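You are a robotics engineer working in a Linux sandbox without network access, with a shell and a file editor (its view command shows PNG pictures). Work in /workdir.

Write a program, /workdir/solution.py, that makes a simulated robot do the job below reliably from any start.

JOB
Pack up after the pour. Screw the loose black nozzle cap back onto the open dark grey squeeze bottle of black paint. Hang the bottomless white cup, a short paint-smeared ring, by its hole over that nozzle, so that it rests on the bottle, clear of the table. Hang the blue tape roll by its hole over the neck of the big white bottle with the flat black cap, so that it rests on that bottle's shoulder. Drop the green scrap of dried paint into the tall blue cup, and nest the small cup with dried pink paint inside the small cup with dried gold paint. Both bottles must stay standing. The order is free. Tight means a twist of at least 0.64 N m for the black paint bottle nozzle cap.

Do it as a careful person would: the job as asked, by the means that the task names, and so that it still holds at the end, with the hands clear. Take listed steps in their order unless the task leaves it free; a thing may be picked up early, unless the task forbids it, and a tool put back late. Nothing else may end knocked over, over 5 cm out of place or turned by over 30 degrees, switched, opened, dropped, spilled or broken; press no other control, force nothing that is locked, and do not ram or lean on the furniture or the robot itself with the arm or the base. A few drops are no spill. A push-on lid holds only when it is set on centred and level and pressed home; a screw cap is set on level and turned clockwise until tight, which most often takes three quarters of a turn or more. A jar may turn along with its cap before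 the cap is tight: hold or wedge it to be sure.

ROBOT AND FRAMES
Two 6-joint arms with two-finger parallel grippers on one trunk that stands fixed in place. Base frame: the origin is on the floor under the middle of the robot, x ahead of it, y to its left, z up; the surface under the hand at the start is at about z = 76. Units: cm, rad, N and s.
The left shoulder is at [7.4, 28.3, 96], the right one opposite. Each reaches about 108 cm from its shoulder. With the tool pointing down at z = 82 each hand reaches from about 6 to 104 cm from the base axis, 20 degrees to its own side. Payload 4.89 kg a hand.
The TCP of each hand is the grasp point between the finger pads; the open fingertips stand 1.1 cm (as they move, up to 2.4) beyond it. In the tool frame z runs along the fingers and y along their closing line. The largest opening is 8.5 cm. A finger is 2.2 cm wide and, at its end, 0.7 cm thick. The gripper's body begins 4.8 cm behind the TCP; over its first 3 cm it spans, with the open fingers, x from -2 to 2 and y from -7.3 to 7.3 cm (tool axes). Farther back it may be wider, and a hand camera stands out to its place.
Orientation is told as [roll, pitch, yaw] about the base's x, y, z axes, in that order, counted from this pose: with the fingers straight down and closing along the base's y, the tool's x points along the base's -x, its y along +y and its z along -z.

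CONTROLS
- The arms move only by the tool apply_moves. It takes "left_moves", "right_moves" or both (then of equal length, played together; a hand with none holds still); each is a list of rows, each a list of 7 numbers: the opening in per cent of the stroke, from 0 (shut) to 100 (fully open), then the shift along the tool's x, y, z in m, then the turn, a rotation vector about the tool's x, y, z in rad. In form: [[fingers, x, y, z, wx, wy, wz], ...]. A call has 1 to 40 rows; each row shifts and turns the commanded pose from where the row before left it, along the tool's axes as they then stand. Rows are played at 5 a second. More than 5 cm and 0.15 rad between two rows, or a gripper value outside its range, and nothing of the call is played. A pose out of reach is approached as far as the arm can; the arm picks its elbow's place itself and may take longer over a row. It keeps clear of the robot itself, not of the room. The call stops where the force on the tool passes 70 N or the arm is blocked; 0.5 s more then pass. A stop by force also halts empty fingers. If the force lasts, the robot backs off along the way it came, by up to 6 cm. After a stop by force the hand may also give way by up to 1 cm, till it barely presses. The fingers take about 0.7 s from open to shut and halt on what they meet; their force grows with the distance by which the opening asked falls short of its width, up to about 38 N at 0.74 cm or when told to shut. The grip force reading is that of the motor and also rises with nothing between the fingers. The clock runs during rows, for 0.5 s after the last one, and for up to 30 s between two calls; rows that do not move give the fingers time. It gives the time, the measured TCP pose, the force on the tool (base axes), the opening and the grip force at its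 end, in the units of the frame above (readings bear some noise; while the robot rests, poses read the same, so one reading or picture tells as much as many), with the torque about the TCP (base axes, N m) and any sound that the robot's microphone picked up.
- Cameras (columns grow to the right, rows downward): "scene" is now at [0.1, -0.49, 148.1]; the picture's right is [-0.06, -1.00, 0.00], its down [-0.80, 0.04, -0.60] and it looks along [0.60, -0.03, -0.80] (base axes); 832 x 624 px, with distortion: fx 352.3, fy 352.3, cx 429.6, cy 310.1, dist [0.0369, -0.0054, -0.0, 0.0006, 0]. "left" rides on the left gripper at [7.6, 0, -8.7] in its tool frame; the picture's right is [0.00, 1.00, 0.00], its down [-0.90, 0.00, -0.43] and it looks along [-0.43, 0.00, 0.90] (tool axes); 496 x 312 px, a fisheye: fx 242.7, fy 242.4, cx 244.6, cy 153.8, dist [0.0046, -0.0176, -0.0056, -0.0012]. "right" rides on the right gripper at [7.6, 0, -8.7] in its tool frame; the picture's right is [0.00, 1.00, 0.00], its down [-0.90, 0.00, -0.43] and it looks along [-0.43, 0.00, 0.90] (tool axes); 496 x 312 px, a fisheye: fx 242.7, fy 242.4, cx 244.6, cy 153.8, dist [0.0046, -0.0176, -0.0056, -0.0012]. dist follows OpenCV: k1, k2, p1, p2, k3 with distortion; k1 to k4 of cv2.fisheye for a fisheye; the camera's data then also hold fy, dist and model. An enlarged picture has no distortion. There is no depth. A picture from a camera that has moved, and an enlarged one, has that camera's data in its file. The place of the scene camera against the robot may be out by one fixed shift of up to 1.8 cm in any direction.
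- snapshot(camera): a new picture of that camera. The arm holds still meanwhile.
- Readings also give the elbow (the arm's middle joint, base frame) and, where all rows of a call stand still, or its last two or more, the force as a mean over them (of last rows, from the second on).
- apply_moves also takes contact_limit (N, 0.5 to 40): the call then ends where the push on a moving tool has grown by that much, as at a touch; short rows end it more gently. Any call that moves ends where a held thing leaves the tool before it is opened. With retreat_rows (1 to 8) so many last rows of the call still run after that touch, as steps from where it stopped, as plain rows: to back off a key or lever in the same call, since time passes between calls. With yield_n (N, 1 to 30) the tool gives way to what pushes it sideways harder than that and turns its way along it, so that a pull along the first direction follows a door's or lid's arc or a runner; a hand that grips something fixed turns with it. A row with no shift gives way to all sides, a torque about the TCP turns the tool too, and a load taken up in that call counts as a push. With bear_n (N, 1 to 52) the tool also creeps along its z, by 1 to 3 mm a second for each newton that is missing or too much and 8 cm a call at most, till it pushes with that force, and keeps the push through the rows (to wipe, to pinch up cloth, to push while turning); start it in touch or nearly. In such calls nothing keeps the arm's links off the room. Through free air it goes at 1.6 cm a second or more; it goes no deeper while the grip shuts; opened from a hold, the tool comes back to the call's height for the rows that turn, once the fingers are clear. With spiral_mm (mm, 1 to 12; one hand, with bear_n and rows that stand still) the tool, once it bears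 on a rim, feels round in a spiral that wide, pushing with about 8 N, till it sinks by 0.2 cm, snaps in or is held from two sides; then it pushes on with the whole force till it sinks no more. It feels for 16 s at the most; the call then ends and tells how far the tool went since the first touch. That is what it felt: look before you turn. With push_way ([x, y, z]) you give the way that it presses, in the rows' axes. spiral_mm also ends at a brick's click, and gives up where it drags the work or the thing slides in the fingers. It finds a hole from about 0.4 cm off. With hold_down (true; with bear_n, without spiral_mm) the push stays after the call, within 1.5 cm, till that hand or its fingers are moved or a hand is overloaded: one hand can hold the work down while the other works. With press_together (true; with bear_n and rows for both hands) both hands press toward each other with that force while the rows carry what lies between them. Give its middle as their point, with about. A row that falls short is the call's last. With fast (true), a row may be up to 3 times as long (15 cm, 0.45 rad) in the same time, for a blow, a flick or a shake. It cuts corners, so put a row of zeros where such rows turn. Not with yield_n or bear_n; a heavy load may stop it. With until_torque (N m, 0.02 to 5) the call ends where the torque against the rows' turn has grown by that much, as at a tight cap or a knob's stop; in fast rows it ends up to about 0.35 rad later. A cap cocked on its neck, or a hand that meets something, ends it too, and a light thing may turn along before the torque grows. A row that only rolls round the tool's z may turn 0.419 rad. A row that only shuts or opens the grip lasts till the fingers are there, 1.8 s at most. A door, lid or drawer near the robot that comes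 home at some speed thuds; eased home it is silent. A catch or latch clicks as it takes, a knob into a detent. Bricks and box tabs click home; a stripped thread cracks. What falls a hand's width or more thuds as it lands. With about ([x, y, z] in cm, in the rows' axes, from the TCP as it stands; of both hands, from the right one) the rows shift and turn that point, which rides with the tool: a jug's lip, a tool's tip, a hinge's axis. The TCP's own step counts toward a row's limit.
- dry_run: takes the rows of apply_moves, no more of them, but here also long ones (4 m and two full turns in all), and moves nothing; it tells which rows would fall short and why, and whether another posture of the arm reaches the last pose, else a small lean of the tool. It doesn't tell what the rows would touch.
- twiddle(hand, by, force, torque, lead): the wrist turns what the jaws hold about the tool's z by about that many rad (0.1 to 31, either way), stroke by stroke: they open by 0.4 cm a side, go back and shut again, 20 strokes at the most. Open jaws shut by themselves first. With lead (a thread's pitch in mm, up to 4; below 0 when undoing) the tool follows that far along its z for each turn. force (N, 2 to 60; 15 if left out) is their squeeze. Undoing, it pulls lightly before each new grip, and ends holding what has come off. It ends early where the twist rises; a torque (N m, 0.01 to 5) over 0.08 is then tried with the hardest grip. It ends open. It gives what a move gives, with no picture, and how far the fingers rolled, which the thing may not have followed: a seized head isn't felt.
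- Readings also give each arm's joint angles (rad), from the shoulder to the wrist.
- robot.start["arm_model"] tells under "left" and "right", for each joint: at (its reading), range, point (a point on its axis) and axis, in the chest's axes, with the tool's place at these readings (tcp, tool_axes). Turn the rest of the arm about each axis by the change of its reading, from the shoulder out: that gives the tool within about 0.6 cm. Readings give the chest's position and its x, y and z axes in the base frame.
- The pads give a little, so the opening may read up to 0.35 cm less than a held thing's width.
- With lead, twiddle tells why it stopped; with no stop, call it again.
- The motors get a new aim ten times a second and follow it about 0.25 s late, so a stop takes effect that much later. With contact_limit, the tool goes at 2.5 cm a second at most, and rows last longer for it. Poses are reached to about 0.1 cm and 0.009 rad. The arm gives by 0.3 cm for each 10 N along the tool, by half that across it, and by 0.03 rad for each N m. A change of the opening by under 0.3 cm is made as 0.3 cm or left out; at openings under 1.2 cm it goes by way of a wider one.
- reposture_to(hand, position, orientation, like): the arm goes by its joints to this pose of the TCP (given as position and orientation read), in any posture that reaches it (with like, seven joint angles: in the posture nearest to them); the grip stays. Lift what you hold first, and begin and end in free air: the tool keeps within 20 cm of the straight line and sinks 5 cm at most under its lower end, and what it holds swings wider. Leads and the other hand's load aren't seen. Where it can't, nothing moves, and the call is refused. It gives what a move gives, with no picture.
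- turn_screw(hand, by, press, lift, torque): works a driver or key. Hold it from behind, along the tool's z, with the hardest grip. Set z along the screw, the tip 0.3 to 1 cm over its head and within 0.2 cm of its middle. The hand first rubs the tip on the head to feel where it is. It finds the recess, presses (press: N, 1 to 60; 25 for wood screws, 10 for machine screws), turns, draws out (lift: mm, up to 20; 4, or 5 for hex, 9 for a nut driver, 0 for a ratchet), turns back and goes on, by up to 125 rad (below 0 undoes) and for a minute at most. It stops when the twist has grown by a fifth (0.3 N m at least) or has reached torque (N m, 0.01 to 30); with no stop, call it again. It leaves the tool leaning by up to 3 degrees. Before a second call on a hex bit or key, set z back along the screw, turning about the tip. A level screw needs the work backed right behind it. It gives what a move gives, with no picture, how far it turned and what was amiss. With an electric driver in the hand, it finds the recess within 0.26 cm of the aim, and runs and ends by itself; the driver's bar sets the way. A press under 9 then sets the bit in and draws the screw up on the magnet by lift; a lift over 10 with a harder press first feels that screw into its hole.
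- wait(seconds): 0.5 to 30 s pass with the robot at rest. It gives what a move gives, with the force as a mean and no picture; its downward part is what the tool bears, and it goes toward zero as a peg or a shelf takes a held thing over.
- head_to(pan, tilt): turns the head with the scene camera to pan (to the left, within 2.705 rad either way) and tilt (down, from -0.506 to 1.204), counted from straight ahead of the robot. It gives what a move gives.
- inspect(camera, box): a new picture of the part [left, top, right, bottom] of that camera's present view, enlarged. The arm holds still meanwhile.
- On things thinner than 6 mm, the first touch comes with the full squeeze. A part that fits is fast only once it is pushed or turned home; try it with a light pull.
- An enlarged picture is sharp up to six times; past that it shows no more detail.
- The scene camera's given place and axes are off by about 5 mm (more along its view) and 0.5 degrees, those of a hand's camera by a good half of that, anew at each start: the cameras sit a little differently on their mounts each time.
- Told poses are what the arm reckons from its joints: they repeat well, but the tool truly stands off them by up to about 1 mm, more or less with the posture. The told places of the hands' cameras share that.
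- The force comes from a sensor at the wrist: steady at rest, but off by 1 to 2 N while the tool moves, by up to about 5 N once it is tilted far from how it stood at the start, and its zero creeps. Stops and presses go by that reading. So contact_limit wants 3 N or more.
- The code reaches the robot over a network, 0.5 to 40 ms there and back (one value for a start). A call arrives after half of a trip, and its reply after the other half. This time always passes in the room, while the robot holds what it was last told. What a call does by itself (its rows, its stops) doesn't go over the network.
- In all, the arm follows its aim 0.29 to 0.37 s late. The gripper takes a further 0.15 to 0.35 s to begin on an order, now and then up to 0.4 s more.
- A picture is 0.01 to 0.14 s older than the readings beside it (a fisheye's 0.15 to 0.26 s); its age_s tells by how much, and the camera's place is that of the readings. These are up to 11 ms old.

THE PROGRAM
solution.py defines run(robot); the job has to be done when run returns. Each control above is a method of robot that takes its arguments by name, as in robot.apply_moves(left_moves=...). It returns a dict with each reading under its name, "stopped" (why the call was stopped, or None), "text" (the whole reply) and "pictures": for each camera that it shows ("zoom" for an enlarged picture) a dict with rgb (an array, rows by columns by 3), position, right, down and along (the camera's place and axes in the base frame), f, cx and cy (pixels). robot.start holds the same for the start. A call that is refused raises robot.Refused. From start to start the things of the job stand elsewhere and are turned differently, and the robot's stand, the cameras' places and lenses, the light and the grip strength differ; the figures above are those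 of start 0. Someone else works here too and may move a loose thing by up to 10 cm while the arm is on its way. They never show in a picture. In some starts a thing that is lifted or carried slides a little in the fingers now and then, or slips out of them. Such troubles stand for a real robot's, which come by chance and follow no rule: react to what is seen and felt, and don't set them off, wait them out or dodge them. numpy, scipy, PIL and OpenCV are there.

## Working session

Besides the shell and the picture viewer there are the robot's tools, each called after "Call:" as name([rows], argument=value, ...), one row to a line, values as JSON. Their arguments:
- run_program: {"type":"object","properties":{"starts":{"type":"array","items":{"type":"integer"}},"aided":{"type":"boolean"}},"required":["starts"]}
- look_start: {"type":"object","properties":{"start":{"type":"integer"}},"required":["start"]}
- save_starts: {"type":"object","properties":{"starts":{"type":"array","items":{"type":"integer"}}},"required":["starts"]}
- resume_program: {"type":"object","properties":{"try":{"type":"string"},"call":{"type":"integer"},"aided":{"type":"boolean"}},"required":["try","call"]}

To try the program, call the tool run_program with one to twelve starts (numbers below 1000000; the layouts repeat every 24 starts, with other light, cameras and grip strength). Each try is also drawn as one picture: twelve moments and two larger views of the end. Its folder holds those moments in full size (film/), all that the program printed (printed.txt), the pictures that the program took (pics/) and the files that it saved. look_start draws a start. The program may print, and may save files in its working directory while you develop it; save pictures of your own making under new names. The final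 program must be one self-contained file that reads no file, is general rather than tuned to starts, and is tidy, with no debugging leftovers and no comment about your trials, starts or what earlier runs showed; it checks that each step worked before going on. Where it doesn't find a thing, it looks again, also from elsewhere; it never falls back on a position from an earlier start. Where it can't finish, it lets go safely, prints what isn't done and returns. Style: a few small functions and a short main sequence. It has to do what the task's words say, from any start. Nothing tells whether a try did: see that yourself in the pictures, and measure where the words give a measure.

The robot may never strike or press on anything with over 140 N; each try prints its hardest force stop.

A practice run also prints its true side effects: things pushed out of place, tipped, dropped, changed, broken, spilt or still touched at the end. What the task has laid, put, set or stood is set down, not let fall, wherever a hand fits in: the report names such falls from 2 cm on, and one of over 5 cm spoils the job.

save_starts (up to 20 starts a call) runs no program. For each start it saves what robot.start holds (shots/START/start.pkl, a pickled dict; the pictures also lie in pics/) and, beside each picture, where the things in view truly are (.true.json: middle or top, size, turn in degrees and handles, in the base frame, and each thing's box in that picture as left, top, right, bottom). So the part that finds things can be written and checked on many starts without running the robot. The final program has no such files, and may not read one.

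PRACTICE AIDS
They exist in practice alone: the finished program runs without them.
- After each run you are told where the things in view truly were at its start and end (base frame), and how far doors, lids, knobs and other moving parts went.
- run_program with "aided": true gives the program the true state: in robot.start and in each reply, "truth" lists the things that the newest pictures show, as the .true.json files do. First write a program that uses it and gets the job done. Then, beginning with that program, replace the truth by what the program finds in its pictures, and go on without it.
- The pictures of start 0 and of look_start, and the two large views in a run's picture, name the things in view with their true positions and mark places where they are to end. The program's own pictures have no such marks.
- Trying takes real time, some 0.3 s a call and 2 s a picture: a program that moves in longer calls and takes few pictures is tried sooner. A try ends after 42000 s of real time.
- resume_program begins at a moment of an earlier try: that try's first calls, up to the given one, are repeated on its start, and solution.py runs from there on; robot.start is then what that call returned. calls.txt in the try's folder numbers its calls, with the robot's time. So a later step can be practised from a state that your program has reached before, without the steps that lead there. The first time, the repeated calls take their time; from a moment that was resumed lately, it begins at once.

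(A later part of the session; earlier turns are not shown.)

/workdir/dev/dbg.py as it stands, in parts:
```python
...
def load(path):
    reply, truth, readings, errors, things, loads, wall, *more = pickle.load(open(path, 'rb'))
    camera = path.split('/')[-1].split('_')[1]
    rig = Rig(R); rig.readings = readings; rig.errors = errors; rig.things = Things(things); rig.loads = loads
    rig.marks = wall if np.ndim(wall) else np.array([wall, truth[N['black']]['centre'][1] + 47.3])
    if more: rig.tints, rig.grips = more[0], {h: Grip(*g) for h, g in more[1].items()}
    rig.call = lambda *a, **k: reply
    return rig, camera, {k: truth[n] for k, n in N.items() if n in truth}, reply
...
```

```bash
cd /workdir && sed -n 780,1100p dev/sol.py; cat dev/harness.py; cat dev/build.sh; cat dev/drops.py
```

```text
def plan_grasp(rig, kind, hands, grips):
    """The first of the grips for which there is room, with its hand and that hand's pose."""
    pose = rig.things[kind]
    for grip in grips:
        with suppress(Cramped):
            return grip, *rig.choose(hands, *grasps(kind, pose, grip), grip.wide, pose, bounds(kind, pose)[0])
    raise Cramped(f'no hand gets at the {kind}')


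def approach(rig, kind, hands, grips):
    """Bring an open hand round a thing, looking again on the way in; tells which hand."""
    for _ in range(5):
        pose = rig.things[kind]
        grip, hand, grasp = plan_grasp(rig, kind, hands, grips)
        rig.park(*set(hands) - {hand})
        rig.grips[hand], rig.opening[hand] = grip, grip.wide
        rig.travel(hand, backed(grasp, 10))
        for back, least in ((4, SEEN), (0, 0.8 * SEEN), (0, 0.6 * SEEN)):
            view = rig.look(hand)
            score, seen = loosen(view, kind, relocate(rig, view, kind))
            if score < least:
                break
            shift, turned = seen[:3] - rig.things[kind][:3], abs(seen[3:] @ pose[3:]) < 0.97
            rig.things[kind], grasp = seen, grasp + np.r_[shift, 0, 0, 0]
            if turned or np.linalg.norm(shift) > (1.2 if back else 0.7):
                break
            if not rig.move(hand, [backed(grasp, back)], 4, 0.5):
                break
        else:
            return hand
        short = (grasp - rig.pose(hand))[:3] @ axes_of(grasp)[:, 2]
        rig.move(hand, [backed(rig.pose(hand), max(10 - short, 0))])
        if score < least:
            rig.blanks.append(pose[:3])
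            raise Trouble(f'lost sight of the {kind}')
    raise Trouble(f'could not get round the {kind}')


def squeeze(rig, hand):
    """Shut the fingers as far as the grip asks, or step by step till they hold."""
    if rig.grips[hand].tight is not None:
        return rig.fingers(hand, rig.grips[hand].tight)
    for opening in np.arange(7, 0.9, -0.35):
        rig.fingers(hand, opening)
        if rig.force(hand) > 5 and rig.width(hand) > opening + 0.1:
            break


def holds(rig, hand):
    return hand in rig.loads and rig.width(hand) > rig.grips[hand].width / 4 and rig.force(hand) > 0.9


def pick(rig, kind):
    """Take a thing and lift it, the capped bottle by its cap; tells in which hand."""
    if kind == 'black' and rig.tight:
        hand = approach(rig, 'cap', SIDE, [SCREW_GRIP])
        rig.things[kind][:2] = rig.things.pop('cap')[:2]
    else:
        hand = approach(rig, kind, SIDE, [GRIPS[kind]] + [PINCH] * (kind not in TALL))
    squeeze(rig, hand)
    rig.loads[hand] = kind, to_hand(rig.pose(hand), rig.things.pop(kind))
    if not holds(rig, hand):
        raise Trouble(f'the fingers missed the {kind}')
    rig.move(hand, [rig.pose(hand) + (2 if kind in TALL else 6) * LIFT], step=2)
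    return hand


def see_load(rig, hand):
    """Measure how the load sits in the fingers; returns the view with the load left out."""
    view, (kind, held), axes = rig.look(hand), rig.loads[hand], axes_of(rig.pose(hand)).T
    pose = to_world(rig.pose(hand), held)
    if kind == 'scrap':
        score, pose = track(view, kind, pose, 1)
    else:
        spread = np.block([[axes * [[0.5], [0.1], [0.5]], 0 * axes], [0 * axes, axes * [[0.03], [0.15], [0.03]]]])
        fits = [view.refine(kind, pose, size * spread) for size in (0.2, 0.5, 1, 1, 1.5, 2)]
        score, pose = max(fits, key=lambda fit: fit[0] - 0.04 * np.linalg.norm(fit[1][:3] - pose[:3]))
    if score < SEEN:
        raise Trouble(f'the {kind} is not seen in the fingers')
    rig.loads[hand] = kind, to_hand(rig.pose(hand), pose)
    view.hide_thing(kind, pose)
    return view


def load_pitch(rig, hand):
    """The pitch at which the hand holds its load upright."""
    kind, held = rig.loads[hand]
    return 0 if kind == 'scrap' else pitch_to_right(held[3:])


def placings(rig, hand, middle, yaws, steepest=0.8):
    """Poses of the hand that bring its load's middle there, as upright as the steepest pitch allows."""
    pitch = np.clip(load_pitch(rig, hand), -steepest, steepest)
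    poses = np.array([(0, 0, 0, rig.grips[hand].roll, pitch, yaw) for yaw in yaws])
    poses[:, :3] = middle - axes_of(poses) @ rig.loads[hand][1][:3]
    return poses


def unload(rig, hand):
    """Note the load as being where the hand has it now; a tall one as standing there."""
    kind, held = rig.loads.pop(hand)
    rig.things[kind] = to_world(rig.pose(hand), held)
    if kind in TALL:
        rig.things[kind][2:] = rests(kind, TABLE)[0, 2:]
    if kind == 'black' and rig.tight:
        rig.things['cap'] = seat(rig, 'cap')


def let_go(rig, hand):
    unload(rig, hand)
    rig.fingers(hand, min(rig.grips[hand].release, rig.width(hand) + 2))
    rig.move(hand, [rig.pose(hand) + 8 * LIFT], step=2)


def deliver(rig, hand):
    """Set the load on or into the thing where it belongs."""
    kind = rig.loads[hand][0]
    goal = GOALS[kind]
    for _ in range(5):
        base = rig.things[goal.base]
        poses = placings(rig, hand, seat(rig, kind)[:3], np.radians(range(0, 360, 15)))
        pose = rig.choose([hand], poses, 0 * poses[:, 0], rig.grips[hand].release, base, TABLE)[1]
        rig.travel(hand, pose + 8 * LIFT + goal.ahead * np.array([np.cos(pose[5]), np.sin(pose[5]), 0, 0, 0, 0]))
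        score, seen = relocate(rig, see_load(rig, hand), goal.base)
        if score < SEEN:
            raise Trouble(f'lost sight of the {goal.base}')
        rig.things[goal.base] = seen
        if np.linalg.norm(seen[:2] - base[:2]) > 1.5:
            continue
        pose = placings(rig, hand, seat(rig, kind)[:3], [pose[5]])[0]
        rig.move(hand, [pose + 7 * LIFT], step=2)
        if rig.move(hand, [pose + 1.6 * LIFT], 3, 0.5):
            rig.move(hand, [pose], 3, 0.3)
        if rig.pose(hand)[2] < pose[2] + goal.play:
            return let_go(rig, hand)
        rig.move(hand, [pose + 8 * LIFT], step=2)
    raise Trouble(f'the {kind} would not go down')


def free_spots(rig, hand):
    """The best spots of the table for the load, with their costs: near, uncrowded, and left by nothing."""
    spots = np.array([(*rig.marks - (back, aside), 0) for back in (23, 18, 13) for aside in range(9, 112, 4)])
    costs = 0.04 * np.linalg.norm((spots - rig.pose(hand)[:3])[:, :2], axis=1)
    costs -= np.minimum(rig.gaps(spots), np.minimum(spots[:, 0] - rig.marks[0] + APRON + 1, 10))
    for home in rig.homes.values():
        costs -= 0.5 * np.minimum(np.linalg.norm((spots - home[:3])[:, :2], axis=1), 22)
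    return [(spots[i], costs[i]) for i in np.argsort(costs)[:20]]


def put_down(rig, hand, spots=None):
    """Set the load on the table: a tall one unturned, another as upright as can be, else with its top toward the robot."""
    kind, held = rig.loads[hand]
    yaws, poses, costs = [rig.pose(hand)[5]] if kind in TALL else np.radians(range(0, 360, 30)), [], []
    for steepest in {min(abs(load_pitch(rig, hand)), limit) for limit in (0.8, 1.05, 1.3)}:
        turns = placings(rig, hand, 0, yaws, steepest)
        turns[:, 2] += TABLE - bounds(kind, to_world(turns[0], held))[0]
        axes = axes_of(turns) @ held[3:] * (kind != 'scrap')
        for spot, cost in spots or free_spots(rig, hand):
            poses.append(turns + np.r_[spot[:2], 0, 0, 0, 0])
            costs.append(cost + 2 * axes[:, 0] + 8 * np.arccos(axes[:, 2].clip(-1, 1)))
    pose = rig.choose([hand], np.vstack(poses), np.concatenate(costs), rig.grips[hand].release, None, TABLE)[1]
    rig.travel(hand, pose + (2 if kind in TALL else 4) * LIFT)
    rig.move(hand, [pose - 0.2 * LIFT], 3, 0.3)
    let_go(rig, hand)


def set_aside(rig, kind):
    """Move the tall neighbour that hems a thing in most, and note where it belongs."""
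    place = rig.things[kind]
    movable = [other for other in TALL if other not in rig.homes and not (other == 'black' and 'ring' in rig.done)]
    distances = [np.linalg.norm((rig.things[other] - place)[:2] * [0.5, 1]) for other in movable]
    if min(distances, default=np.inf) > 18 or place[0] > rig.marks[0] or place[2] > CANVAS:
        raise Trouble(f'no room can be made round the {kind}')
    other = movable[np.argmin(distances)]
    rig.homes[other] = rig.things[other].copy()
    put_down(rig, pick(rig, other))


def put_back(rig):
    """Return what has been set aside."""
    for kind, home in reversed(list(rig.homes.items())):
        if np.linalg.norm(rig.things[kind] - home) > 2:
            put_down(rig, pick(rig, kind), [(home, 0)])
        del rig.homes[kind]


def free_hands(rig):
    """After trouble: set down what is still held, open the hands and draw them back."""
    rig.call('wait', seconds=1)
    for hand in sorted(SIDE, key=lambda hand: -rig.pose(hand)[2]):
        with noting('putting the load on free table'):
            if holds(rig, hand):
                rig.move(hand, [rig.pose(hand) + 3 * LIFT], step=2)
                put_down(rig, hand)
        with noting('lowering the load'):
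            if holds(rig, hand):
                rig.move(hand, [rig.pose(hand) + (TABLE + 2 - rig.pose(hand)[2]) * LIFT], 3, 0.5)
        if hand in rig.loads:
            unload(rig, hand)
        with noting(f'drawing the {hand} hand back'):
            if rig.pose(hand)[2] < TABLE + 33:
                rig.fingers(hand, rig.width(hand) + 2)
                rig.move(hand, [backed(rig.pose(hand), 8)], 5, 0.5)
        with noting(f'parking the {hand} hand'):
            rig.park(hand)


def twist(rig):
    """Hold the bottle with the right hand and turn the cap tight with the left; undo one that has jammed askew."""
    approach(rig, 'black', ['right'], [BOTTLE_GRIP])
    squeeze(rig, 'right')
    rig.things['cap'] = seat(rig, 'cap')
    approach(rig, 'cap', ['left'], [SCREW_GRIP])
    if rig.tight:
        rig.call('twiddle', hand='left', by=-8, force=20, torque=2, lead=-3)
        rig.tight = False
    else:
        reply = rig.call('twiddle', hand='left', by=12, force=20, torque=0.85, lead=3)
        rig.tight = 'torque asked for' in reply['text']
    for hand in SIDE:
        rig.fingers(hand, 8.5)
        rig.move(hand, [backed(rig.pose(hand), 10)], step=2)
        rig.park(hand)


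# ---------------------------------------------------------------- the job

def in_place(rig, kind):
    pose, play = rig.things[kind], GOALS[kind].play
    return np.linalg.norm((pose - seat(rig, kind))[:3]) < play + 0.3 and abs(pose[5]) > np.cos(play / 3.5)


def seat_views(rig, kind):
    """Views of the place where a thing belongs: from the head, unless it is in a cup, and from above."""
    view, goal = overview(rig), GOALS[kind]
    if goal.base not in CUPS:
        yield rig.zoom(view, seat(rig, kind)[:3])
    yield look_down(rig, seat(rig, kind)[:3] + [goal.ahead + 2, 0, 14])


def arrived(rig, kind):
    """Look whether a thing is where it belongs; if it sits askew there, note how."""
    rig.things.pop(kind, None)
    best = SEEN, None
    for view in seat_views(rig, kind):
        pose = seat(rig, kind)
        if kind == 'scrap':
            return search_scrap(view, pose[:2], pose[:2], TABLE + 1.2)[0] > SEEN / 2
        match = track(view, kind, pose, GOALS[kind].play)
        if match[0] < LIKELY:
            askew = [(0, 0, pose[2] + rise, *axis) for rise in (0.7, 2, 3.3) for axis in leaning((20, 40, 60))]
            askew = loosen(view, kind, track(view, kind, pose, 2, askew))
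            match = askew if askew[0] > max(match[0] + 0.1, LIKELY) else match
        if match[0] > best[0]:
            best, rig.things[kind] = match, match[1]
            if in_place(rig, kind):
                return True
    return False


def take(rig, kind):
    """Pick a thing up, making room round it where needed; tells in which hand."""
    while True:
        with suppress(Cramped):
            return pick(rig, kind)
        set_aside(rig, kind)


def advance(rig, kind, lost):
    """Take the next step with a thing: to where it belongs, or first to where it stands upright and free."""
    if kind == 'cap' and (rig.tight or kind in rig.things and in_place(rig, kind)):
        return twist(rig)
    if not lost or kind not in rig.things:
        survey(rig, [kind], lost)
    hand = take(rig, kind)
    if rig.homes or rig.grips[hand] is PINCH or abs(load_pitch(rig, hand)) > min(0.7 * GOALS[kind].play, 0.82):
        put_down(rig, hand)
        return put_back(rig)
    return deliver(rig, hand)


def bring(rig, kind):
    """Do one part of the job, over again after trouble; tells whether it is done."""
    rig.blanks = []
    for attempt in range(10):
        try:
            advance(rig, kind, attempt > 0)
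        except Missing:
            if attempt and not rig.blanks:
                raise
            rig.blanks = []
            free_hands(rig)
        except Trouble as trouble:
            print(f'Trouble with the {kind}: {trouble}.')
            free_hands(rig)
        if arrived(rig, kind) and (rig.tight or kind != 'cap'):
            return True
    return False


def run(robot):
    rig = Rig(robot)
    with noting('the job'):
        face_table(rig)
        survey(rig, [kind for kind in SHAPES if kind not in ('ring', 'scrap')])
        calibrate(rig)
        for kind, goal in GOALS.items():
            with noting(f'the {kind}'):
                if (goal.base in rig.done or goal.base not in GOALS) and bring(rig, kind):
                    rig.done.append(kind)
            with noting('putting things back'):
                put_back(rig)
            free_hands(rig)
    undone = [kind for kind in GOALS if kind not in rig.done] + [f'putting the {kind} back' for kind in rig.homes]
    print('Not done: ' + ', '.join(undone) if undone else 'All done.')


# ======== practice harness (not part of the final program) ========
import sys, time, pickle, functools, traceback
_LOG = open('log.txt', 'w', buffering=1); _DEPTH = [0]; _T = {}; _CALLS = [0]; _RIG = []
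_N = {'black':'black paint bottle','ring':'bottomless plastic cup','tape':'masking tape','white':'bottle of titanium white acrylic','scrap':'dried paint skin','blue':'blue rinsing cup','pink':'used cup with dried pink paint','gold':'used cup with dried gold paint','cap':'black paint bottle nozzle cap'}
def _f(x):
    if isinstance(x, Grip): return 'PINCH' if x is PINCH else f'g{x.wide}'
    if isinstance(x, (Rig, View)): return ''
    if isinstance(x, np.ndarray): return '[' + ' '.join(f'{a:.2f}' for a in x.ravel()) + ']' if x.size <= 8 else f'<{x.shape}>'
    if isinstance(x, (tuple, list)): return '(' + ','.join(_f(a) for a in x[:8]) + ')'
    if isinstance(x, (float, np.floating)): return f'{x:.2f}'
    return str(x)
def _say(*a): print('  ' * _DEPTH[0] + ' '.join(str(b) for b in a), file=_LOG)
def _err(kind, pose):
    t = _T.get(_N.get(kind))
    if t is None or pose is None: return ''
    d = pose[:3] - t['centre']; return f"ERR {_f(d)} tilt {np.degrees(np.arccos(np.clip(pose[5],-1,1))):.0f}/{t['tilt']}"
def _trace(name, quiet=False):
    fn = globals()[name]
    @functools.wraps(fn)
    def g(*a, **k):
        if not quiet: _say(f'{name}', _f([b for b in a if not isinstance(b, (Rig, View))]), f"#{_CALLS[0]} t={_RIG[0].readings['time']:.0f}" if _RIG else '')
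        _DEPTH[0] += not quiet
        try: r = fn(*a, **k)
        except Exception as e: _say('!!', name, repr(e)); raise
        finally: _DEPTH[0] -= not quiet
        if quiet: _say(name, a[1] if name == 'loosen' else a[2], _f(r), _err(a[1] if name == 'loosen' else a[2], r[1]))
        elif name == 'see_load': k_, h_ = a[0].loads[a[1]]; _say('  held', _f(h_), _err(k_, to_world(a[0].pose(a[1]), h_)))
        elif name == 'survey' and len(a[1]) == 1:
            t = _T.get(_N[a[1][0]]); b = _T[_N['black']]['centre']
            if t: _say('  TRUE', a[1][0], f"rel {t['centre'][0] - b[0]:.1f} {t['centre'][1] - b[1]:.1f} z {t['centre'][2]} tilt {t['tilt']}", 'found', _err(a[1][0], a[0].things.get(a[1][0])))
        elif name == 'calibrate':
            for c, e in a[0].errors.items(): _say('  cam', c, _f(e[:3]), _f(np.degrees(e[3:])))
            for k_, p in a[0].things.items(): _say('  ', k_, _f(p[:3]), _err(k_, p))
        elif r is not None: _say('  ->', _f(r))
        return r
    globals()[name] = g
for _n in 'survey calibrate set_aside put_back approach pick see_load deliver put_down free_hands arrived bring twist let_go'.split(): _trace(_n)
for _n in 'hunt loosen confirm'.split(): _trace(_n, True)
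_track0 = track
def track(view, kind, pose, radius, others=()):
    r = _track0(view, kind, pose, radius, others)
    if sys._getframe(1).f_code.co_name not in ('calibrate', 'overview'): _say('track', kind, radius, _f(r), _err(kind, r[1]))
    return r
_call0 = Rig.call
def _call(self, name, **a):
    if not _RIG: _RIG.append(self)
    r = _call0(self, name, **a); _CALLS[0] += 1
    for t in r.get('truth', []) or []: _T[t['name']] = t
    hand = a.get('hand') or ('left' if 'left_moves' in a else 'right')
    if name in ('snapshot', 'inspect'):
        pickle.dump((r, dict(_T), {k: v for k, v in self.readings.items() if k not in ('pictures', 'truth')}, self.errors, dict(self.things), self.loads, self.marks, self.tints, {h: tuple(g) for h, g in self.grips.items()}), open(f'c{_CALLS[0]:03d}_{a["camera"]}_{sys._getframe(2).f_code.co_name}.pkl', 'wb'))
    elif name == 'dry_run':
        if 'every row' not in r['text']: _say('dry', r['text'][:110].replace('\n', ' '))
    elif name in ('apply_moves', 'twiddle'):
        _say(f'#{_CALLS[0]}', sys._getframe(1).f_code.co_name, hand, _f(self.pose(hand)), 'w', self.width(hand), r[hand + '_gripper_force'], 'F', r[hand + '_wrist_force'], (r['stopped'] or '')[:60],
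             *[l[:90] for l in r['text'].split('\n') if not l.startswith(('left', 'right', 'chest', 'head', 'time', 'stopped: the force on the tool ch'))])
    return r
Rig.call = _call
_choose0 = Rig.choose
def _choose(self, *a):
    r = _choose0(self, *a); _say('choose', _f(r), 'room', _f(self.room(r[0], r[1][None], a[3], a[4])), 'marks', _f(self.marks)); return r
Rig.choose = _choose
_run0 = run
def run(robot):
    t0, c0 = time.time(), time.process_time()
    try: _run0(robot)
    except Exception: traceback.print_exc(file=_LOG); raise
    finally: _say('real', round(time.time() - t0), 'cpu', round(time.process_time() - c0), 'robot', _RIG[0].readings['time'])
#!/bin/sh
# build.sh [kinds to drop, comma separated] [seed]
cd /workdir
cat dev/sol.py dev/harness.py > solution.py
if [ -n "$1" ]; then echo "DROPKINDS = '$1'.split(','); DROPSEED = ${2:-0}" >> solution.py; cat dev/drops.py >> solution.py; fi
python3 -m py_compile solution.py

# ---- forced drops (practice only)
_DROP = set(DROPKINDS); _DR = []
_travel0 = Rig.travel
def _travel(self, hand, goal):
    kind = self.loads[hand][0] if hand in self.loads else None
    if kind in _DROP and sys._getframe(1).f_code.co_name == 'deliver':
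        if not _DR: _DR.append(np.random.default_rng(int(self.robot.start['pictures']['scene']['rgb'].astype(int).sum()) + DROPSEED))
        _DROP.discard(kind)
        way = between([self.pose(hand), *self.routes(hand, goal)[0]], 2)
        n = int(_DR[0].integers(1, len(way)))
        self.move(hand, list(way[1:n + 1]))
        was = self.opening[hand]
        self.fingers(hand, self.width(hand) + 1.5); self.call('wait', seconds=0.6); self.fingers(hand, was)
        _say('FORCED DROP', kind, n, len(way), _f(self.pose(hand)))
        raise Trouble('forced drop')
    return _travel0(self, hand, goal)
Rig.travel = _travel
```

```bash
cd /workdir && sh dev/build.sh && cat dev/story.py && cat dev/show.sh && ls runs | tail -5 && df -h /workdir | tail -1
```

```text
"""One line per job part: the steps taken."""
import sys,re,glob
for d in sorted(sum([glob.glob(a) for a in sys.argv[1:]],[]),key=lambda d:int(d.split('start')[-1])):
    lines=[]
    for l in open(d+'/log.txt'):
        s=l.strip(); ind=(len(l)-len(l.lstrip()))//2
        if s.startswith('bring'): lines.append([s.split()[1].strip('()')+s.split()[2]]); n=0; last=None
        elif s.startswith('real'): tail=s
        elif not lines: continue
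        elif s.startswith('TRUE'):
            n+=1
            m=re.match(r'TRUE \w+ rel (\S+) (\S+) z (\S+) tilt (\S+) found ?(.*)',s); e=re.search(r'\[(.*)\] tilt (\d+)',m[5])
            err='NOTFOUND' if not e else ('' if max(abs(float(x)) for x in e[1].split())<1.2 and (abs(int(e[2])-float(m[4]))<20 or 'scrap' in s) else f'WRONG[{e[1]}]t{e[2]}')
            if n>1 or err: lines[-1].append(f'@({m[1]},{m[2]},{m[3]},t{m[4]}){err}')
        elif s.startswith('FORCED'): lines[-1].append('DROP')
        elif s.startswith('!!'):
            t=re.search(r"\((.*)\)",s)[1].strip('\'"')
            if t!=last and 'forced' not in t: lines[-1].append('!'+t.replace('the ','')[:34]+('' if len(t)<38 else '~'+t[-22:]))
            last=t; continue
        elif re.match(r'(nudge|put_down|deliver|screw_on|twist|set_aside) ',s): lines[-1].append(s.split()[0]+s.split()[-2])
        elif s.startswith('->') and ind==1: lines[-1].append('OK' if 'True' in s else 'FAIL')
        last=None
    print('==',d,tail)
    for l in lines:
        if any(x[0] in '!@DF' for x in l[1:]): print('  ',' '.join(l))
#!/bin/sh
# condensed log: show.sh rundir [from] [to]
grep -v -E "^ *(#[0-9]+ move .* F \[[^]]*\] *(stops so far.*)?$|loosen|dry )" $1/log.txt | sed -e 's/ 0.00 0.00 1.00\]/]/; s/-0.00/0/g; s/0\.00/0/g; s/ tilt 0\/0//; s/stopped in row [0-9]* ([a-z]* hand): the force on the tool changed.*/TOUCH/' | sed -e "s/ stops so far.*//" | cut -c1-170 | sed -n "${2:-1},${3:-400}p"
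025_start33
026_start33
026_start46
027_start33
027_start46
/dev/vda        252G  6.5G   75G   8% /
```

Call:
run_program(starts=[47,48], aided=true)

```text
start 47: the program ran to its end; ended at 333 s after 218 calls; force stops 0; side effects: none; picture: runs/028_start47/film.png
truly, at the start (base frame, cm): black paint bottle middle [55.0, 15.0, 86.4], turned -90.0 degrees; bottomless plastic cup middle [100.0, 15.0, 86.8], turned -90.0 degrees; masking tape middle [50.0, -22.0, 77.2], turned -90.0 degrees; bottle of titanium white acrylic middle [57.0, -5.0, 88.4], turned -90.0 degrees; dried paint skin middle [43.9, 26.9, 76.6], turned 0.0 degrees; blue rinsing cup middle [57.0, 30.0, 81.5], turned -90.0 degrees; used cup with dried pink paint middle [44.0, 7.0, 79.0], turned -90.0 degrees; used cup with dried gold paint middle [44.0, -7.0, 79.0], turned -90.0 degrees; titanium white acrylic cap middle [57.0, -5.0, 100.3], turned -90.0 degrees
truly, at the end (base frame, cm): black paint bottle middle [54.8, 14.9, 86.4], turned -90.0 degrees; bottomless plastic cup middle [54.8, 14.9, 96.0], turned -93.0 degrees; masking tape middle [57.0, -5.0, 97.9], turned -60.0 degrees; bottle of titanium white acrylic middle [57.0, -5.0, 88.4], turned -90.0 degrees; dried paint skin middle [57.1, 30.0, 77.0], turned 90.0 degrees; blue rinsing cup middle [57.0, 30.1, 81.5], turned -89.0 degrees; used cup with dried pink paint middle [44.0, -6.1, 81.2], turned -106.0 degrees; used cup with dried gold paint middle [44.0, -6.1, 79.0], turned -90.0 degrees; black paint bottle nozzle cap middle [54.8, 14.9, 97.8], turned -27.0 degrees
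truly, parts that move: paint spinner turns from 0 (shut) to 360 (open) degrees: -0 at the start, -0 to 1 on the way, 1 at the end
All done.

start 48: the program ran to its end; ended at 321 s after 217 calls; force stops 0; side effects: none; picture: runs/028_start48/film.png
truly, at the start (base frame, cm): black paint bottle middle [40.0, 10.0, 86.4], turned -90.0 degrees; bottomless plastic cup middle [85.0, 10.0, 86.8], turned -90.0 degrees; masking tape middle [35.0, -27.0, 77.2], turned -90.0 degrees; bottle of titanium white acrylic middle [42.0, -10.0, 88.4], turned -90.0 degrees; dried paint skin middle [28.9, 21.9, 76.6], turned 0.0 degrees; blue rinsing cup middle [42.0, 25.0, 81.5], turned -90.0 degrees; used cup with dried pink paint middle [29.0, 2.0, 79.0], turned -90.0 degrees; used cup with dried gold paint middle [29.0, -12.0, 79.0], turned -90.0 degrees; titanium white acrylic cap middle [42.0, -10.0, 100.3], turned -90.0 degrees
truly, at the end (base frame, cm): black paint bottle middle [39.9, 9.9, 86.4], turned -90.0 degrees; bottomless plastic cup middle [39.9, 9.9, 96.1], turned -106.0 degrees; masking tape middle [42.2, -9.9, 98.2], turned -75.0 degrees; bottle of titanium white acrylic middle [42.0, -10.0, 88.4], turned -90.0 degrees; dried paint skin middle [42.3, 24.8, 77.0], turned 88.0 degrees; blue rinsing cup middle [42.0, 24.9, 81.5], turned -90.0 degrees; used cup with dried pink paint middle [28.6, -10.4, 81.1], turned -95.0 degrees; used cup with dried gold paint middle [28.6, -10.4, 79.0], turned -90.0 degrees; white mixing cup middle [60.0, -56.0, 80.8], turned -90.0 degrees; titanium white acrylic cap middle [42.0, -10.0, 100.3], turned -90.0 degrees; wooden stir stick middle [58.0, -67.0, 76.1], turned -8.0 degrees
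truly, parts that move: paint spinner turns from 0 (shut) to 360 (open) degrees: -0 at the start, -0 to -0 on the way, -0 at the end
All done.
```

```bash
cd /workdir && sh dev/show.sh runs/028_start48; tail -1 runs/028_start4*/log.txt
```

```text
survey ((black,white,blue,tape,pink,gold,cap)) #6 t=8
  hunt black (0.57,[41.82 10.29 86.40]) ERR [1.82 0.29 0]
  hunt white (0.58,[44.04 -10.16 88.50]) ERR [2.04 -0.16 0.10]
  hunt blue (0.60,[43.84 25.56 81.50]) ERR [1.84 0.56 0]
  hunt tape (0.58,[36.55 -27.29 77.22]) ERR [1.55 -0.29 0.02]
  hunt pink (0.61,[30.62 2.15 78.97]) ERR [1.62 0.15 -0.03]
  hunt gold (0.60,[30.51 -12.16 78.97]) ERR [1.51 -0.16 -0.03]
  hunt cap (0.65,[40.78 38.69 78.20]) ERR [1.78 0.69 -0.10]
calibrate () #7 t=8
  cam scene [0.79 1.23 0.41] [-0.30 -0.51 0.40]
  cam left [0.08 0.25 -0.34] [-0.12 0.07 0.73]
  cam right [-0.05 0.07 -0.22] [0.18 0.23 0.63]
   black [40.03 9.96 86.40] ERR [0.03 -0.04 0]
   white [41.84 -10.02 88.50] ERR [-0.16 -0.02 0.10]
   blue [42.19 25.05 81.50] ERR [0.19 0.05 0]
   tape [34.76 -26.73 77.22] ERR [-0.24 0.27 0.02]
   pink [29.06 2.03 78.97] ERR [0.06 0.03 -0.03]
   gold [28.82 -11.90 78.97] ERR [-0.18 0.10 -0.03]
   cap [39.17 38.27 78.20] ERR [0.17 0.27 -0.10]
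bring (pink) #30 t=40
  survey ((pink),False) #30 t=40
    hunt pink (0.60,[29.06 2.11 78.97]) ERR [0.06 0.11 -0.03]
    TRUE pink rel -11.0 -8.0 z 79.0 tilt 0 found ERR [0.06 0.11 -0.03]
  pick (pink) #31 t=40
    approach (pink,{'left': 1, 'right': -1},(g3,PINCH)) #31 t=40
      choose (right,[30.49 -0.36 82.30 0.14 0 0.52]) room [3.46] marks [52.12 56.88]
      track pink 1 (0.64,[29.05 2.10 78.97]) ERR [0.05 0.10 -0.03]
      track pink 1 (0.64,[28.99 2.02 78.97]) ERR [-0.01 0.02 -0.03]
      track pink 1 (0.59,[28.99 2.01 78.97]) ERR [-0.01 0.01 -0.03]
      -> right
    #41 fingers right [30.34 -0.44 82.34 0.15 -0.01 0.53] w 0.56 30.0 F [0.2, 0.0, 2.0] 
    -> right
  deliver (right) #42 t=61
    choose (right,[29.47 -14.60 84.38 0.14 -0.01 0.26]) room [3.68] marks [52.12 56.88]
    see_load (right) #45 t=64
      held [0.07 2.35 3.46 0.04 0.16 -0.99] ERR [-0.07 0.02 0.12] tilt 3/3
    track gold 1 (0.66,[29.01 -11.99 78.97]) ERR [0.01 0.01 -0.03]
    #49 move right [29.92 -14.64 84.51 0.14 0.04 0.27] w 0.53 29.8 F [-0.1, -0.1, 0.4] TOUCH
    let_go (right) #49 t=70
      #50 fingers right [29.91 -14.63 84.52 0.14 0.04 0.26] w 1.48 0.1 F [0.3, -0.2, 0.3] 
  arrived (pink) #51 t=73
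    track pink 0.8 (0.64,[28.99 -11.32 81.00]) ERR [-0.01 0.18 -0.20]
    -> True
  -> True
put_back () #57 t=83
free_hands () #57 t=83
  #59 fingers right [33.99 -12.04 94.98 0 0 0] w 8.52 0.0 F [0.3, 0.4, 0.6] 
bring (scrap) #62 t=93
  survey ((scrap),False) #62 t=93
    hunt scrap (0.59,[28.98 22.32 76.65 1.00 0.06 0]) ERR [0.08 0.42 0.05] tilt 90/0
    TRUE scrap rel -11.1 11.9 z 76.6 tilt 0 found ERR [0.08 0.42 0.05] tilt 90/0
  pick (scrap) #63 t=93
    approach (scrap,{'left': 1, 'right': -1},(g6.6,PINCH)) #63 t=93
      choose (left,[28.98 22.32 78.27 0 0 -1.52]) room [2.37] marks [52.12 56.88]
      track scrap 1 (0.58,[29.03 22.31 76.65 1.00 0.05 0]) ERR [0.13 0.41 0.05] tilt 90/0
      track scrap 1 (0.57,[28.95 22.25 76.65 1.00 0.06 0]) ERR [0.05 0.35 0.05] tilt 90/0
      track scrap 1 (0.56,[28.94 22.19 76.65 1.00 0.07 0]) ERR [0.04 0.29 0.05] tilt 90/0
      -> left
    #73 fingers left [29.05 22.17 78.33 0 0 -1.52] w 4.2 6.2 F [0.8, 0.3, 2.6] 
    -> left
  deliver (left) #74 t=109
    choose (left,[42.21 25.16 88.18 0 0 0]) room [4.41] marks [52.12 56.88]
    see_load (left) #77 t=113
      track scrap 1 (0.54,[46.10 25.17 94.54 0.08 -1.00 0]) ERR [-0.30 -0.03 0.04] tilt 90/0
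      held [0.10 0 1.68 -0.08 -1.00 0] ERR [-0.30 -0.03 0.04] tilt 90/0
    track blue 1 (0.71,[41.98 25.03 81.50]) ERR [-0.02 0.03 0]
    let_go (left) #81 t=119
      #82 fingers left [42.03 24.93 88.15 0.01 0 0] w 5.41 0.0 F [-0.1, 0.2, 0.3]  heard: thud
  arrived (scrap) #83 t=122
    -> True
  -> True
put_back () #89 t=129
free_hands () #89 t=129
  #91 fingers left [48.04 25.02 100.49 0 0 0] w 8.52 0.0 F [0.1, 0.1, -0.2] 
bring (cap) #94 t=138
  survey ((cap),False) #94 t=138
    hunt cap (0.65,[39.20 38.26 78.20]) ERR [0.20 0.26 -0.10]
    TRUE cap rel -1.0 28.0 z 78.3 tilt 0 found ERR [0.20 0.26 -0.10]
  pick (cap) #95 t=138
    approach (cap,{'left': 1, 'right': -1},(g7.2,PINCH)) #95 t=138
      choose (left,[39.20 38.26 78.28 0 0 0.26]) room [2.23] marks [52.12 56.88]
      track cap 1 (0.60,[39.04 38.02 78.20]) ERR [0.04 0.02 -0.10]
      track cap 1 (0.60,[39.08 37.98 78.20]) ERR [0.08 -0.02 -0.10]
      track cap 1 (0.54,[39.09 37.94 78.20]) ERR [0.09 -0.06 -0.10]
      -> left
    #105 fingers left [39.03 37.97 78.28 0 0 0.27] w 5.03 31.1 F [0.3, 0.2, 0.6] 
    -> left
  deliver (left) #106 t=153
    choose (left,[40 10.02 98.08 0 0 -0.52]) room [7.21] marks [52.12 56.88]
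    see_load (left) #109 t=157
      held [-0.09 -0.06 -0.49 0 0 -1.00] ERR [0.01 -0.10 -0.03]
    track black 1 (0.51,[40.07 10.04 86.40]) ERR [0.07 0.04 0]
    #113 move left [39.93 10.13 98.56 -0.01 0 -0.52] w 5.0 30.1 F [0.4, 0.5, 0.4] TOUCH
    choose (left,[40.02 10.13 97.51 0 0 -0.52]) room [7.11] marks [52.12 56.88]
    see_load (left) #117 t=166
      held [-0.09 -0.06 -0.47 0 0 -1.00] ERR [0.05 -0.11 -0.03]
    track black 1 (0.53,[40.04 10 86.40]) ERR [0.04 0 0]
    #121 move left [39.92 10.10 97.64 -0.01 0 -0.52] w 5.0 30.1 F [0.2, -0.3, 0.6] TOUCH
    let_go (left) #121 t=172
      #122 fingers left [39.92 10.10 97.64 -0.01 0 -0.52] w 6.48 0.0 F [0.3, 0.0, -0.1] 
  arrived (cap) #123 t=175
    track cap 0.45 (0.47,[39.95 9.88 98.00]) ERR [0.05 -0.12 -0.10]
    -> True
  twist () #127 t=178
    approach (black,(right),(g8.5)) #127 t=178
      choose (right,[39.52 9.48 88.54 0 -1.13 0.79]) room [1.43] marks [52.12 56.88]
      track black 1 (0.32,[40.02 10.10 86.40]) ERR [0.12 0.10 0]
      track black 11 (0.30,[40.03 10.09 86.40]) ERR [0.13 0.09 0]
      track black 1 (0.40,[39.82 9.88 86.40]) ERR [-0.08 -0.12 0]
      track black 11 (0.38,[39.65 9.79 86.40]) ERR [-0.25 -0.21 0]
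      track black 1 (0.34,[39.92 9.86 86.40]) ERR [0.02 -0.14 0]
      track black 11 (0.30,[39.96 9.88 86.40]) ERR [0.06 -0.12 0]
      #136 move right [39.40 9.33 88.58 0.01 -1.14 0.78] w 8.52 0.0 F [1.3, -1.8, 2.3]  the right forearm leant on something, up to 8 N
      -> right
    #137 fingers right [39.38 9.35 88.59 0 -1.14 0.78] w 7.21 31.6 F [0.1, -1.7, 2.4] 
    approach (cap,(left),(g7.2)) #137 t=194
      choose (left,[39.92 9.86 98.08 0 0 -0.52]) room [7.12] marks [52.12 56.88]
      track cap 1 (0.51,[40.12 9.77 98.00]) ERR [0.12 -0.13 -0.20]
      track cap 1 (0.50,[40.05 9.92 98.00]) ERR [0.05 0.02 -0.20]
      track cap 1 (0.57,[40.07 9.87 98.00]) ERR [0.07 -0.03 -0.20]
      -> left
    #147 twist left [40.05 9.88 97.84 -0.01 -0.01 -1.05] w 7.45 0.0 F [0.3, 0.1, -0.5] the twist at the wrist rose to the torque asked for fingers rolled: 4.381 strokes: 
    #148 fingers left [40.05 9.88 97.84 -0.01 -0.01 -1.05] w 8.52 0.0 F [0.0, 0.3, -0.4] 
    #152 fingers right [39.40 9.37 88.59 0.01 -1.14 0.78] w 8.52 0.0 F [1.5, -2.1, 2.7] 
  arrived (cap) #155 t=248
    track cap 0.45 (0.49,[39.68 9.75 98.00]) ERR [-0.22 -0.15 0.20]
    -> True
  -> True
put_back () #157 t=248
free_hands () #157 t=248
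bring (ring) #158 t=250
  survey ((ring),False) #158 t=250
    hunt ring (0.51,[85.48 9.99 86.78]) ERR [0.48 -0.01 -0.02]
    TRUE ring rel 45.1 0.1 z 86.8 tilt 0 found ERR [0.48 -0.01 -0.02]
  pick (ring) #159 t=250
    approach (ring,{'left': 1, 'right': -1},(g3,PINCH)) #159 t=250
      choose (left,[84.81 7.47 89.42 -0.14 0 -0.26]) room [1.79] marks [52.12 56.88]
      track ring 1 (0.52,[85.24 9.70 86.78]) ERR [0.24 -0.30 -0.02]
      track ring 1 (0.04,[86.05 11.30 86.78]) ERR [0.75 9.20 -0.02]
      track ring 11 (0.52,[85.26 1.77 86.78]) ERR [-0.04 -0.33 -0.02]
      choose (left,[84.59 -0.74 89.42 -0.14 0 -0.26]) room [1.79] marks [52.12 56.88]
      track ring 1 (0.62,[85.25 1.71 86.78]) ERR [-0.05 -0.39 -0.02]
      track ring 1 (0.54,[85.35 2.00 86.78]) ERR [0.05 -0.10 -0.02]
      track ring 1 (0.51,[85.38 1.97 86.78]) ERR [0.08 -0.13 -0.02]
      -> left
    #176 fingers left [84.67 -0.51 89.41 -0.14 -0.01 -0.27] w 0.48 29.6 F [1.0, -0.2, -0.8] 
    -> left
  deliver (left) #177 t=271
    choose (left,[38.36 7.54 98.63 -0.14 -0.01 -0.52]) room [7.89] marks [52.12 56.88]
    see_load (left) #180 t=276
      held [-0.11 2.66 2.32 -0.03 -0.14 -0.99] ERR [0.06 -0.13 -0.11] tilt 1/1
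    track cap 1 (0.45,[39.94 9.90 98.00]) ERR [0.04 0 0.20]
    #184 move left [38.58 8.04 99.66 -0.14 -0.03 -0.52] w 0.48 30.0 F [0.8, 0.2, 0.4] TOUCH
    let_go (left) #184 t=281
      #185 fingers left [38.56 8.00 99.78 -0.14 -0.03 -0.52] w 1.48 0.1 F [0.1, -0.6, 1.9] 
  arrived (ring) #186 t=284
    track ring 2.1 (0.42,[39.94 9.88 96.00]) ERR [0.04 -0.02 -0.10] tilt 0/1
    -> True
  -> True
put_back () #190 t=288
free_hands () #190 t=288
bring (tape) #191 t=290
  survey ((tape),False) #191 t=290
    hunt tape (0.62,[34.77 -26.76 77.22]) ERR [-0.23 0.24 0.02]
    TRUE tape rel -4.9 -36.9 z 77.2 tilt 0 found ERR [-0.23 0.24 0.02]
  pick (tape) #192 t=290
    approach (tape,{'left': 1, 'right': -1},(g4.5,PINCH)) #192 t=290
      choose (right,[34.77 -31.46 79.18 0 0 0]) room [11.01] marks [52.12 56.88]
      track tape 1 (0.64,[34.99 -26.96 77.22]) ERR [-0.01 0.04 0.02]
      track tape 1 (0.63,[34.98 -27.01 77.22]) ERR [-0.02 -0.01 0.02]
      track tape 1 (0.61,[34.97 -27.04 77.22]) ERR [-0.03 -0.04 0.02]
      -> right
    #202 fingers right [34.92 -31.68 79.17 0 -0.01 0.01] w 1.96 31.3 F [0.1, -0.2, 0.1] 
    -> right
  deliver (right) #203 t=304
    choose (right,[42.97 -14.53 99.85 0 -0.01 0.26]) room [4.75] marks [52.12 56.88]
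    see_load (right) #206 t=308
      held [0.08 4.58 1.85 0 0.01 -1.00] ERR [-0.06 -0.04 0.04] tilt 1/0
    track white 1 (0.57,[42.11 -10 88.50]) ERR [0.11 0 0.10]
    #210 move right [43.42 -14.40 100.43 0 0 0.26] w 1.96 32.1 F [0.5, 0.0, -1.0] TOUCH
    let_go (right) #210 t=313
      #211 fingers right [43.42 -14.40 100.42 0 0 0.26] w 2.57 0.0 F [0.5, -0.2, 0.2] 
  arrived (tape) #212 t=316
    track tape 1.9 (0.45,[42.10 -10.08 97.90]) ERR [-0.10 -0.18 -0.30] tilt 0/4
    -> True
  -> True
put_back () #216 t=319
free_hands () #216 t=319
real 469 cpu 19 robot 321.2tail: option used in invalid context -- 1
```

View /workdir/runs/028_start48/film.png

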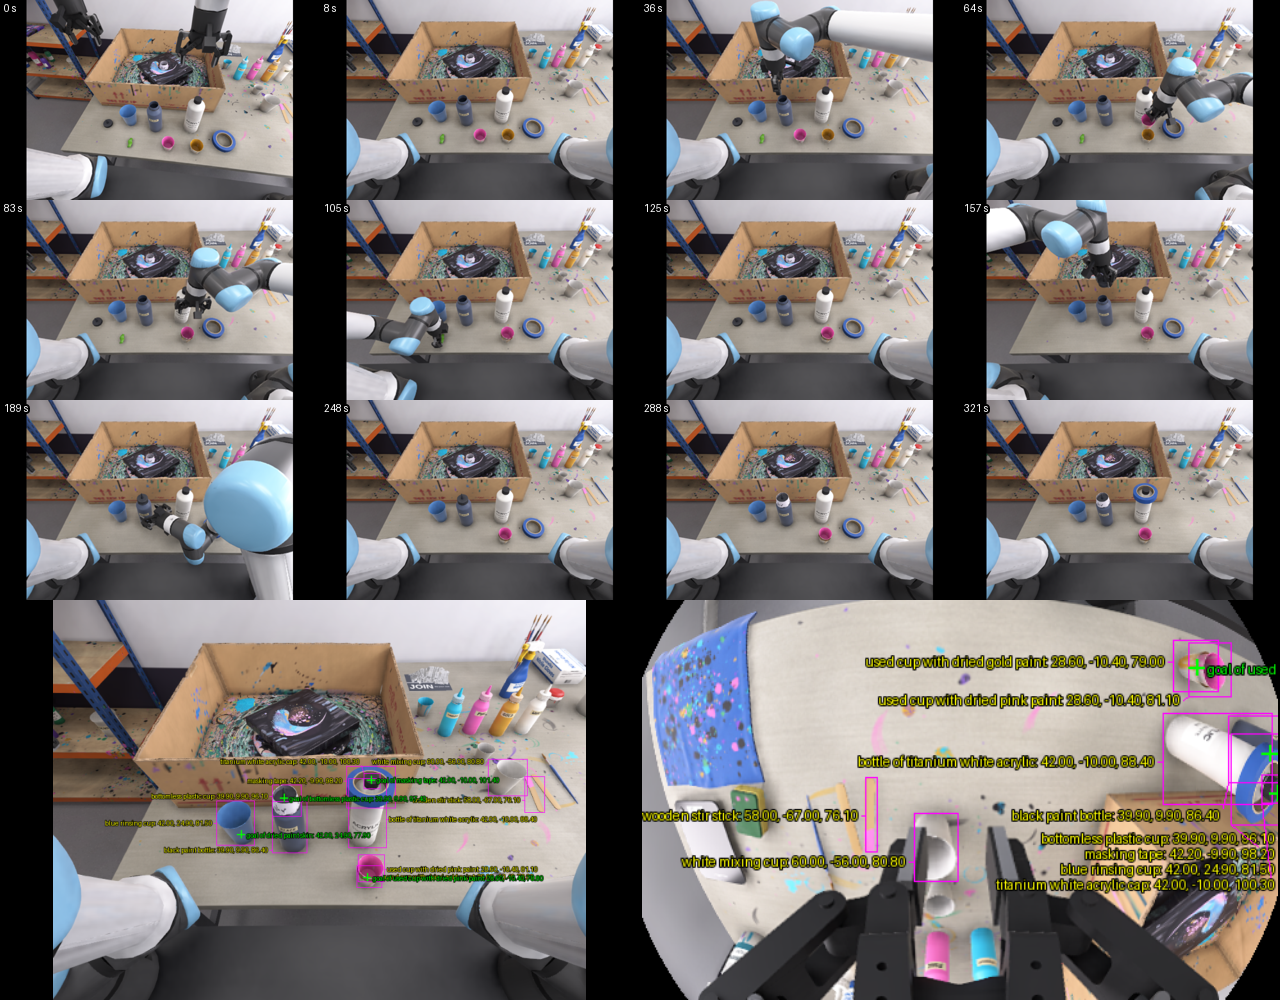

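```bash
cd /workdir && cat > dev/t_path.py <<'E'
import sys,glob,pickle,re
d,kind=sys.argv[1],sys.argv[2]
last=None
for f in sorted(glob.glob(d+'/c*.pkl')):
    T=pickle.load(open(f,'rb'))[1]
    for n,t in T.items():
        if kind in n:
            s=(n,t['centre'],t['tilt'])
            if s!=last: print(f.split('/')[-1],s)
            last=s
E
python3 dev/t_path.py runs/028_start48 gold; python3 dev/t_path.py runs/028_start47 gold; grep -h "leant" runs/0*/log.txt | cut -c1-200 | tail -20; grep -l leant runs/0*/log.txt | wc -l; ls runs/028_start48/film; grep -n "#4[6-9]\|#5[01]\|#13[0-7]" runs/028_start48/log.txt | cut -c1-200
```

```text
c006_scene_face_table.pkl ('used cup with dried gold paint', [29.0, -12.0, 79.0], 0)
c054_scene_overview.pkl ('used cup with dried gold paint', [29.0, -11.5, 79.0], 0)
c135_right_approach.pkl ('used cup with dried gold paint', [29.0, -11.4, 79.0], 0)
c141_left_approach.pkl ('used cup with dried gold paint', [29.0, -11.2, 79.0], 0)
c156_scene_overview.pkl ('used cup with dried gold paint', [28.6, -10.4, 79.0], 0)
c006_scene_face_table.pkl ('used cup with dried gold paint', [44.0, -7.0, 79.0], 0)
c054_scene_overview.pkl ('used cup with dried gold paint', [44.1, -7.0, 79.0], 0)
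c143_right_approach.pkl ('used cup with dried gold paint', [44.2, -6.8, 79.0], 0)
c164_scene_overview.pkl ('used cup with dried gold paint', [44.0, -6.1, 79.0], 0)
      #136 move right [39.40 9.33 88.58 0.01 -1.14 0.78] w 8.52 0.0 F [1.3, -1.8, 2.3]  the right forearm leant on something, up to 8 N
1
00_0s.png
01_8s.png
02_36s.png
03_64s.png
04_83s.png
05_105s.png
06_125s.png
07_157s.png
08_189s.png
09_248s.png
10_288s.png
11_321s.png
57:    #47 move right [29.87 -14.60 90.99 0.14 0.04 0.26] w 0.56 29.6 F [0.6, 0.0, -0.2] 
58:    #48 move right [29.92 -14.64 85.76 0.14 0.04 0.27] w 0.56 29.4 F [0.2, 0.3, 1.0] 
59:    #49 move right [29.92 -14.64 84.51 0.14 0.04 0.27] w 0.53 29.8 F [-0.1, -0.1, 0.4] stopped in row 6 (right hand): the force on the tool changed stopped in row 6 (right hand): the force on the t
60:    let_go (right) #49 t=70
61:      #50 fingers right [29.91 -14.63 84.52 0.14 0.04 0.26] w 1.48 0.1 F [0.3, -0.2, 0.3] 
62:      #51 move right [29.85 -14.64 92.54 0.14 0.04 0.26] w 1.48 0.1 F [0.2, 0.2, 0.1] 
63:  arrived (pink) #51 t=73
167:      #130 move right [33.10 3.06 92.77 -0.01 -1.14 0.79] w 8.52 0.1 F [1.7, -2.5, 3.3] 
171:      #132 move right [36.87 7.07 90.24 -0.01 -1.14 0.79] w 8.52 0.0 F [1.4, -2.1, 3.0] 
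175:      #134 move right [39.32 9.42 88.47 0.01 -1.13 0.78] w 8.52 0.0 F [1.0, -2.6, 2.7] 
179:      #136 move right [39.40 9.33 88.58 0.01 -1.14 0.78] w 8.52 0.0 F [1.3, -1.8, 2.3]  the right forearm leant on something, up to 8 N
181:    #137 fingers right [39.38 9.35 88.59 0.00 -1.14 0.78] w 7.21 31.6 F [0.1, -1.7, 2.4] 
182:    approach (cap,(left),(g7.2)) #137 t=194
```

View /workdir/runs/028_start48/film/08_189s.png

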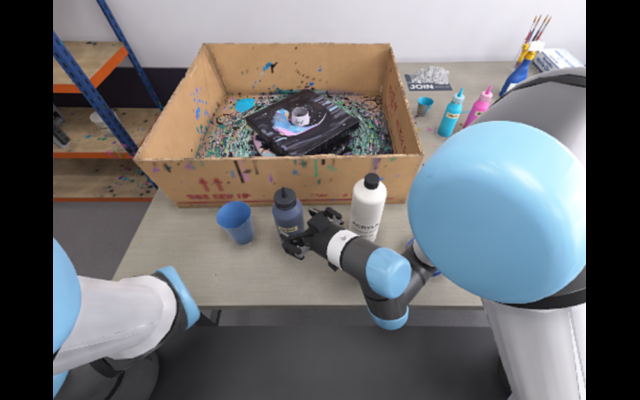

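```bash
cd /workdir && cat dev/dbg.py; python3 - <<'E'
import pickle,glob,numpy as np
from scipy.spatial.transform import Rotation as R
s=pickle.load(open(sorted(glob.glob('shots/*/start.pkl'))[0],'rb'))
m=s['arm_model']['right']; print(m)
r=pickle.load(open('runs/028_start48/c135_right_approach.pkl','rb'))[2]
print(r['right_joint angles'], r['right_elbow'], r['right_position'], r['right_orientation'])
E
```

```text
import sys, pickle, numpy as np, cv2, glob
sys.path.insert(0, '/workdir/dev')
import sol
from sol import *
N = {'black':'black paint bottle','ring':'bottomless plastic cup','tape':'masking tape','white':'bottle of titanium white acrylic','scrap':'dried paint skin','blue':'blue rinsing cup','pink':'used cup with dried pink paint','gold':'used cup with dried gold paint','cap':'black paint bottle nozzle cap'}
class R:
    start = {}
def load(path):
    reply, truth, readings, errors, things, loads, wall, *more = pickle.load(open(path, 'rb'))
    camera = path.split('/')[-1].split('_')[1]
    rig = Rig(R); rig.readings = readings; rig.errors = errors; rig.things = Things(things); rig.loads = loads
    rig.marks = wall if np.ndim(wall) else np.array([wall, truth[N['black']]['centre'][1] + 47.3])
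    if more: rig.tints, rig.grips = more[0], {h: Grip(*g) for h, g in more[1].items()}
    rig.call = lambda *a, **k: reply
    return rig, camera, {k: truth[n] for k, n in N.items() if n in truth}, reply
def draw(view, items, scale=2):
    im = cv2.resize(view.picture['rgb'], None, fx=scale, fy=scale, interpolation=cv2.INTER_CUBIC)
    for kind, pose, col in items:
        way = unit(view.place - pose[:3]); axis = pose[3:]; d = np.linalg.norm(view.place - pose[:3])
        side = unit(np.cross(axis, way + 1e-6)); fr = np.stack([np.cross(side, axis), side, axis])
        pts, n, _ = template(kind, float(np.arcsin(np.clip(way @ axis, -1, 1))), float(d))
        u, v = view.project(pose[:3] + pts[:n] @ fr)
        for a, b in zip(u, v): cv2.circle(im, (int((a + .5) * scale), int((b + .5) * scale)), 1, col, -1)
    return im
def save(path, ims, cols=2):
    h = max(i.shape[0] for i in ims); w = max(i.shape[1] for i in ims)
    out = np.zeros((h * ((len(ims) + cols - 1) // cols), w * cols, 3), np.uint8)
    for i, im in enumerate(ims): out[i // cols * h:i // cols * h + im.shape[0], i % cols * w:i % cols * w + im.shape[1]] = im
    cv2.imwrite(path, out[..., ::-1])
{'at': [0.31556, -0.06423, 0.0, 1.38701, 1.32366, 1.57149, 0.31433], 'range': [[-2.96706, 2.96706], [-1.65806, 1.95477], [0.0, 0.0], [0.03491, 2.86234], [-1.15192, 4.76475], [-2.96706, 2.96706], [-3.05433, 3.05433]], 'point': [[6.0, -42.0, 0.0], [1.72, -28.88, 0.0], [1.72, -28.88, 0.0], [3.19, -42.18, 42.41], [39.31, -30.39, 52.04], [35.37, -18.32, 52.04], [44.89, -15.22, 42.05]], 'axis': [[0.0, 0.0, 1.0], [-0.3103, 0.9506, 0.0], [0.0, 0.0, 0.0], [-0.3103, 0.9506, 0.0], [0.3103, -0.9506, 0.0], [-0.9506, -0.3103, -0.0009], [0.0011, -0.0004, -1.0]], 'slides': [False, False, False, False, False, False, False], 'tcp':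 [44.9, -15.22, 27.84], 'tool_axes': [[-1.0, -0.0012, -0.0011], [-0.0012, 1.0, -0.0004], [0.0011, -0.0004, -1.0]]}
[0.77, 0.7, 0.0, 2.283, 4.112, 1.555, -0.005] [25.2, -22.41, 128.5] [39.32, 9.42, 88.47] [0.007, -1.129, 0.78]
```

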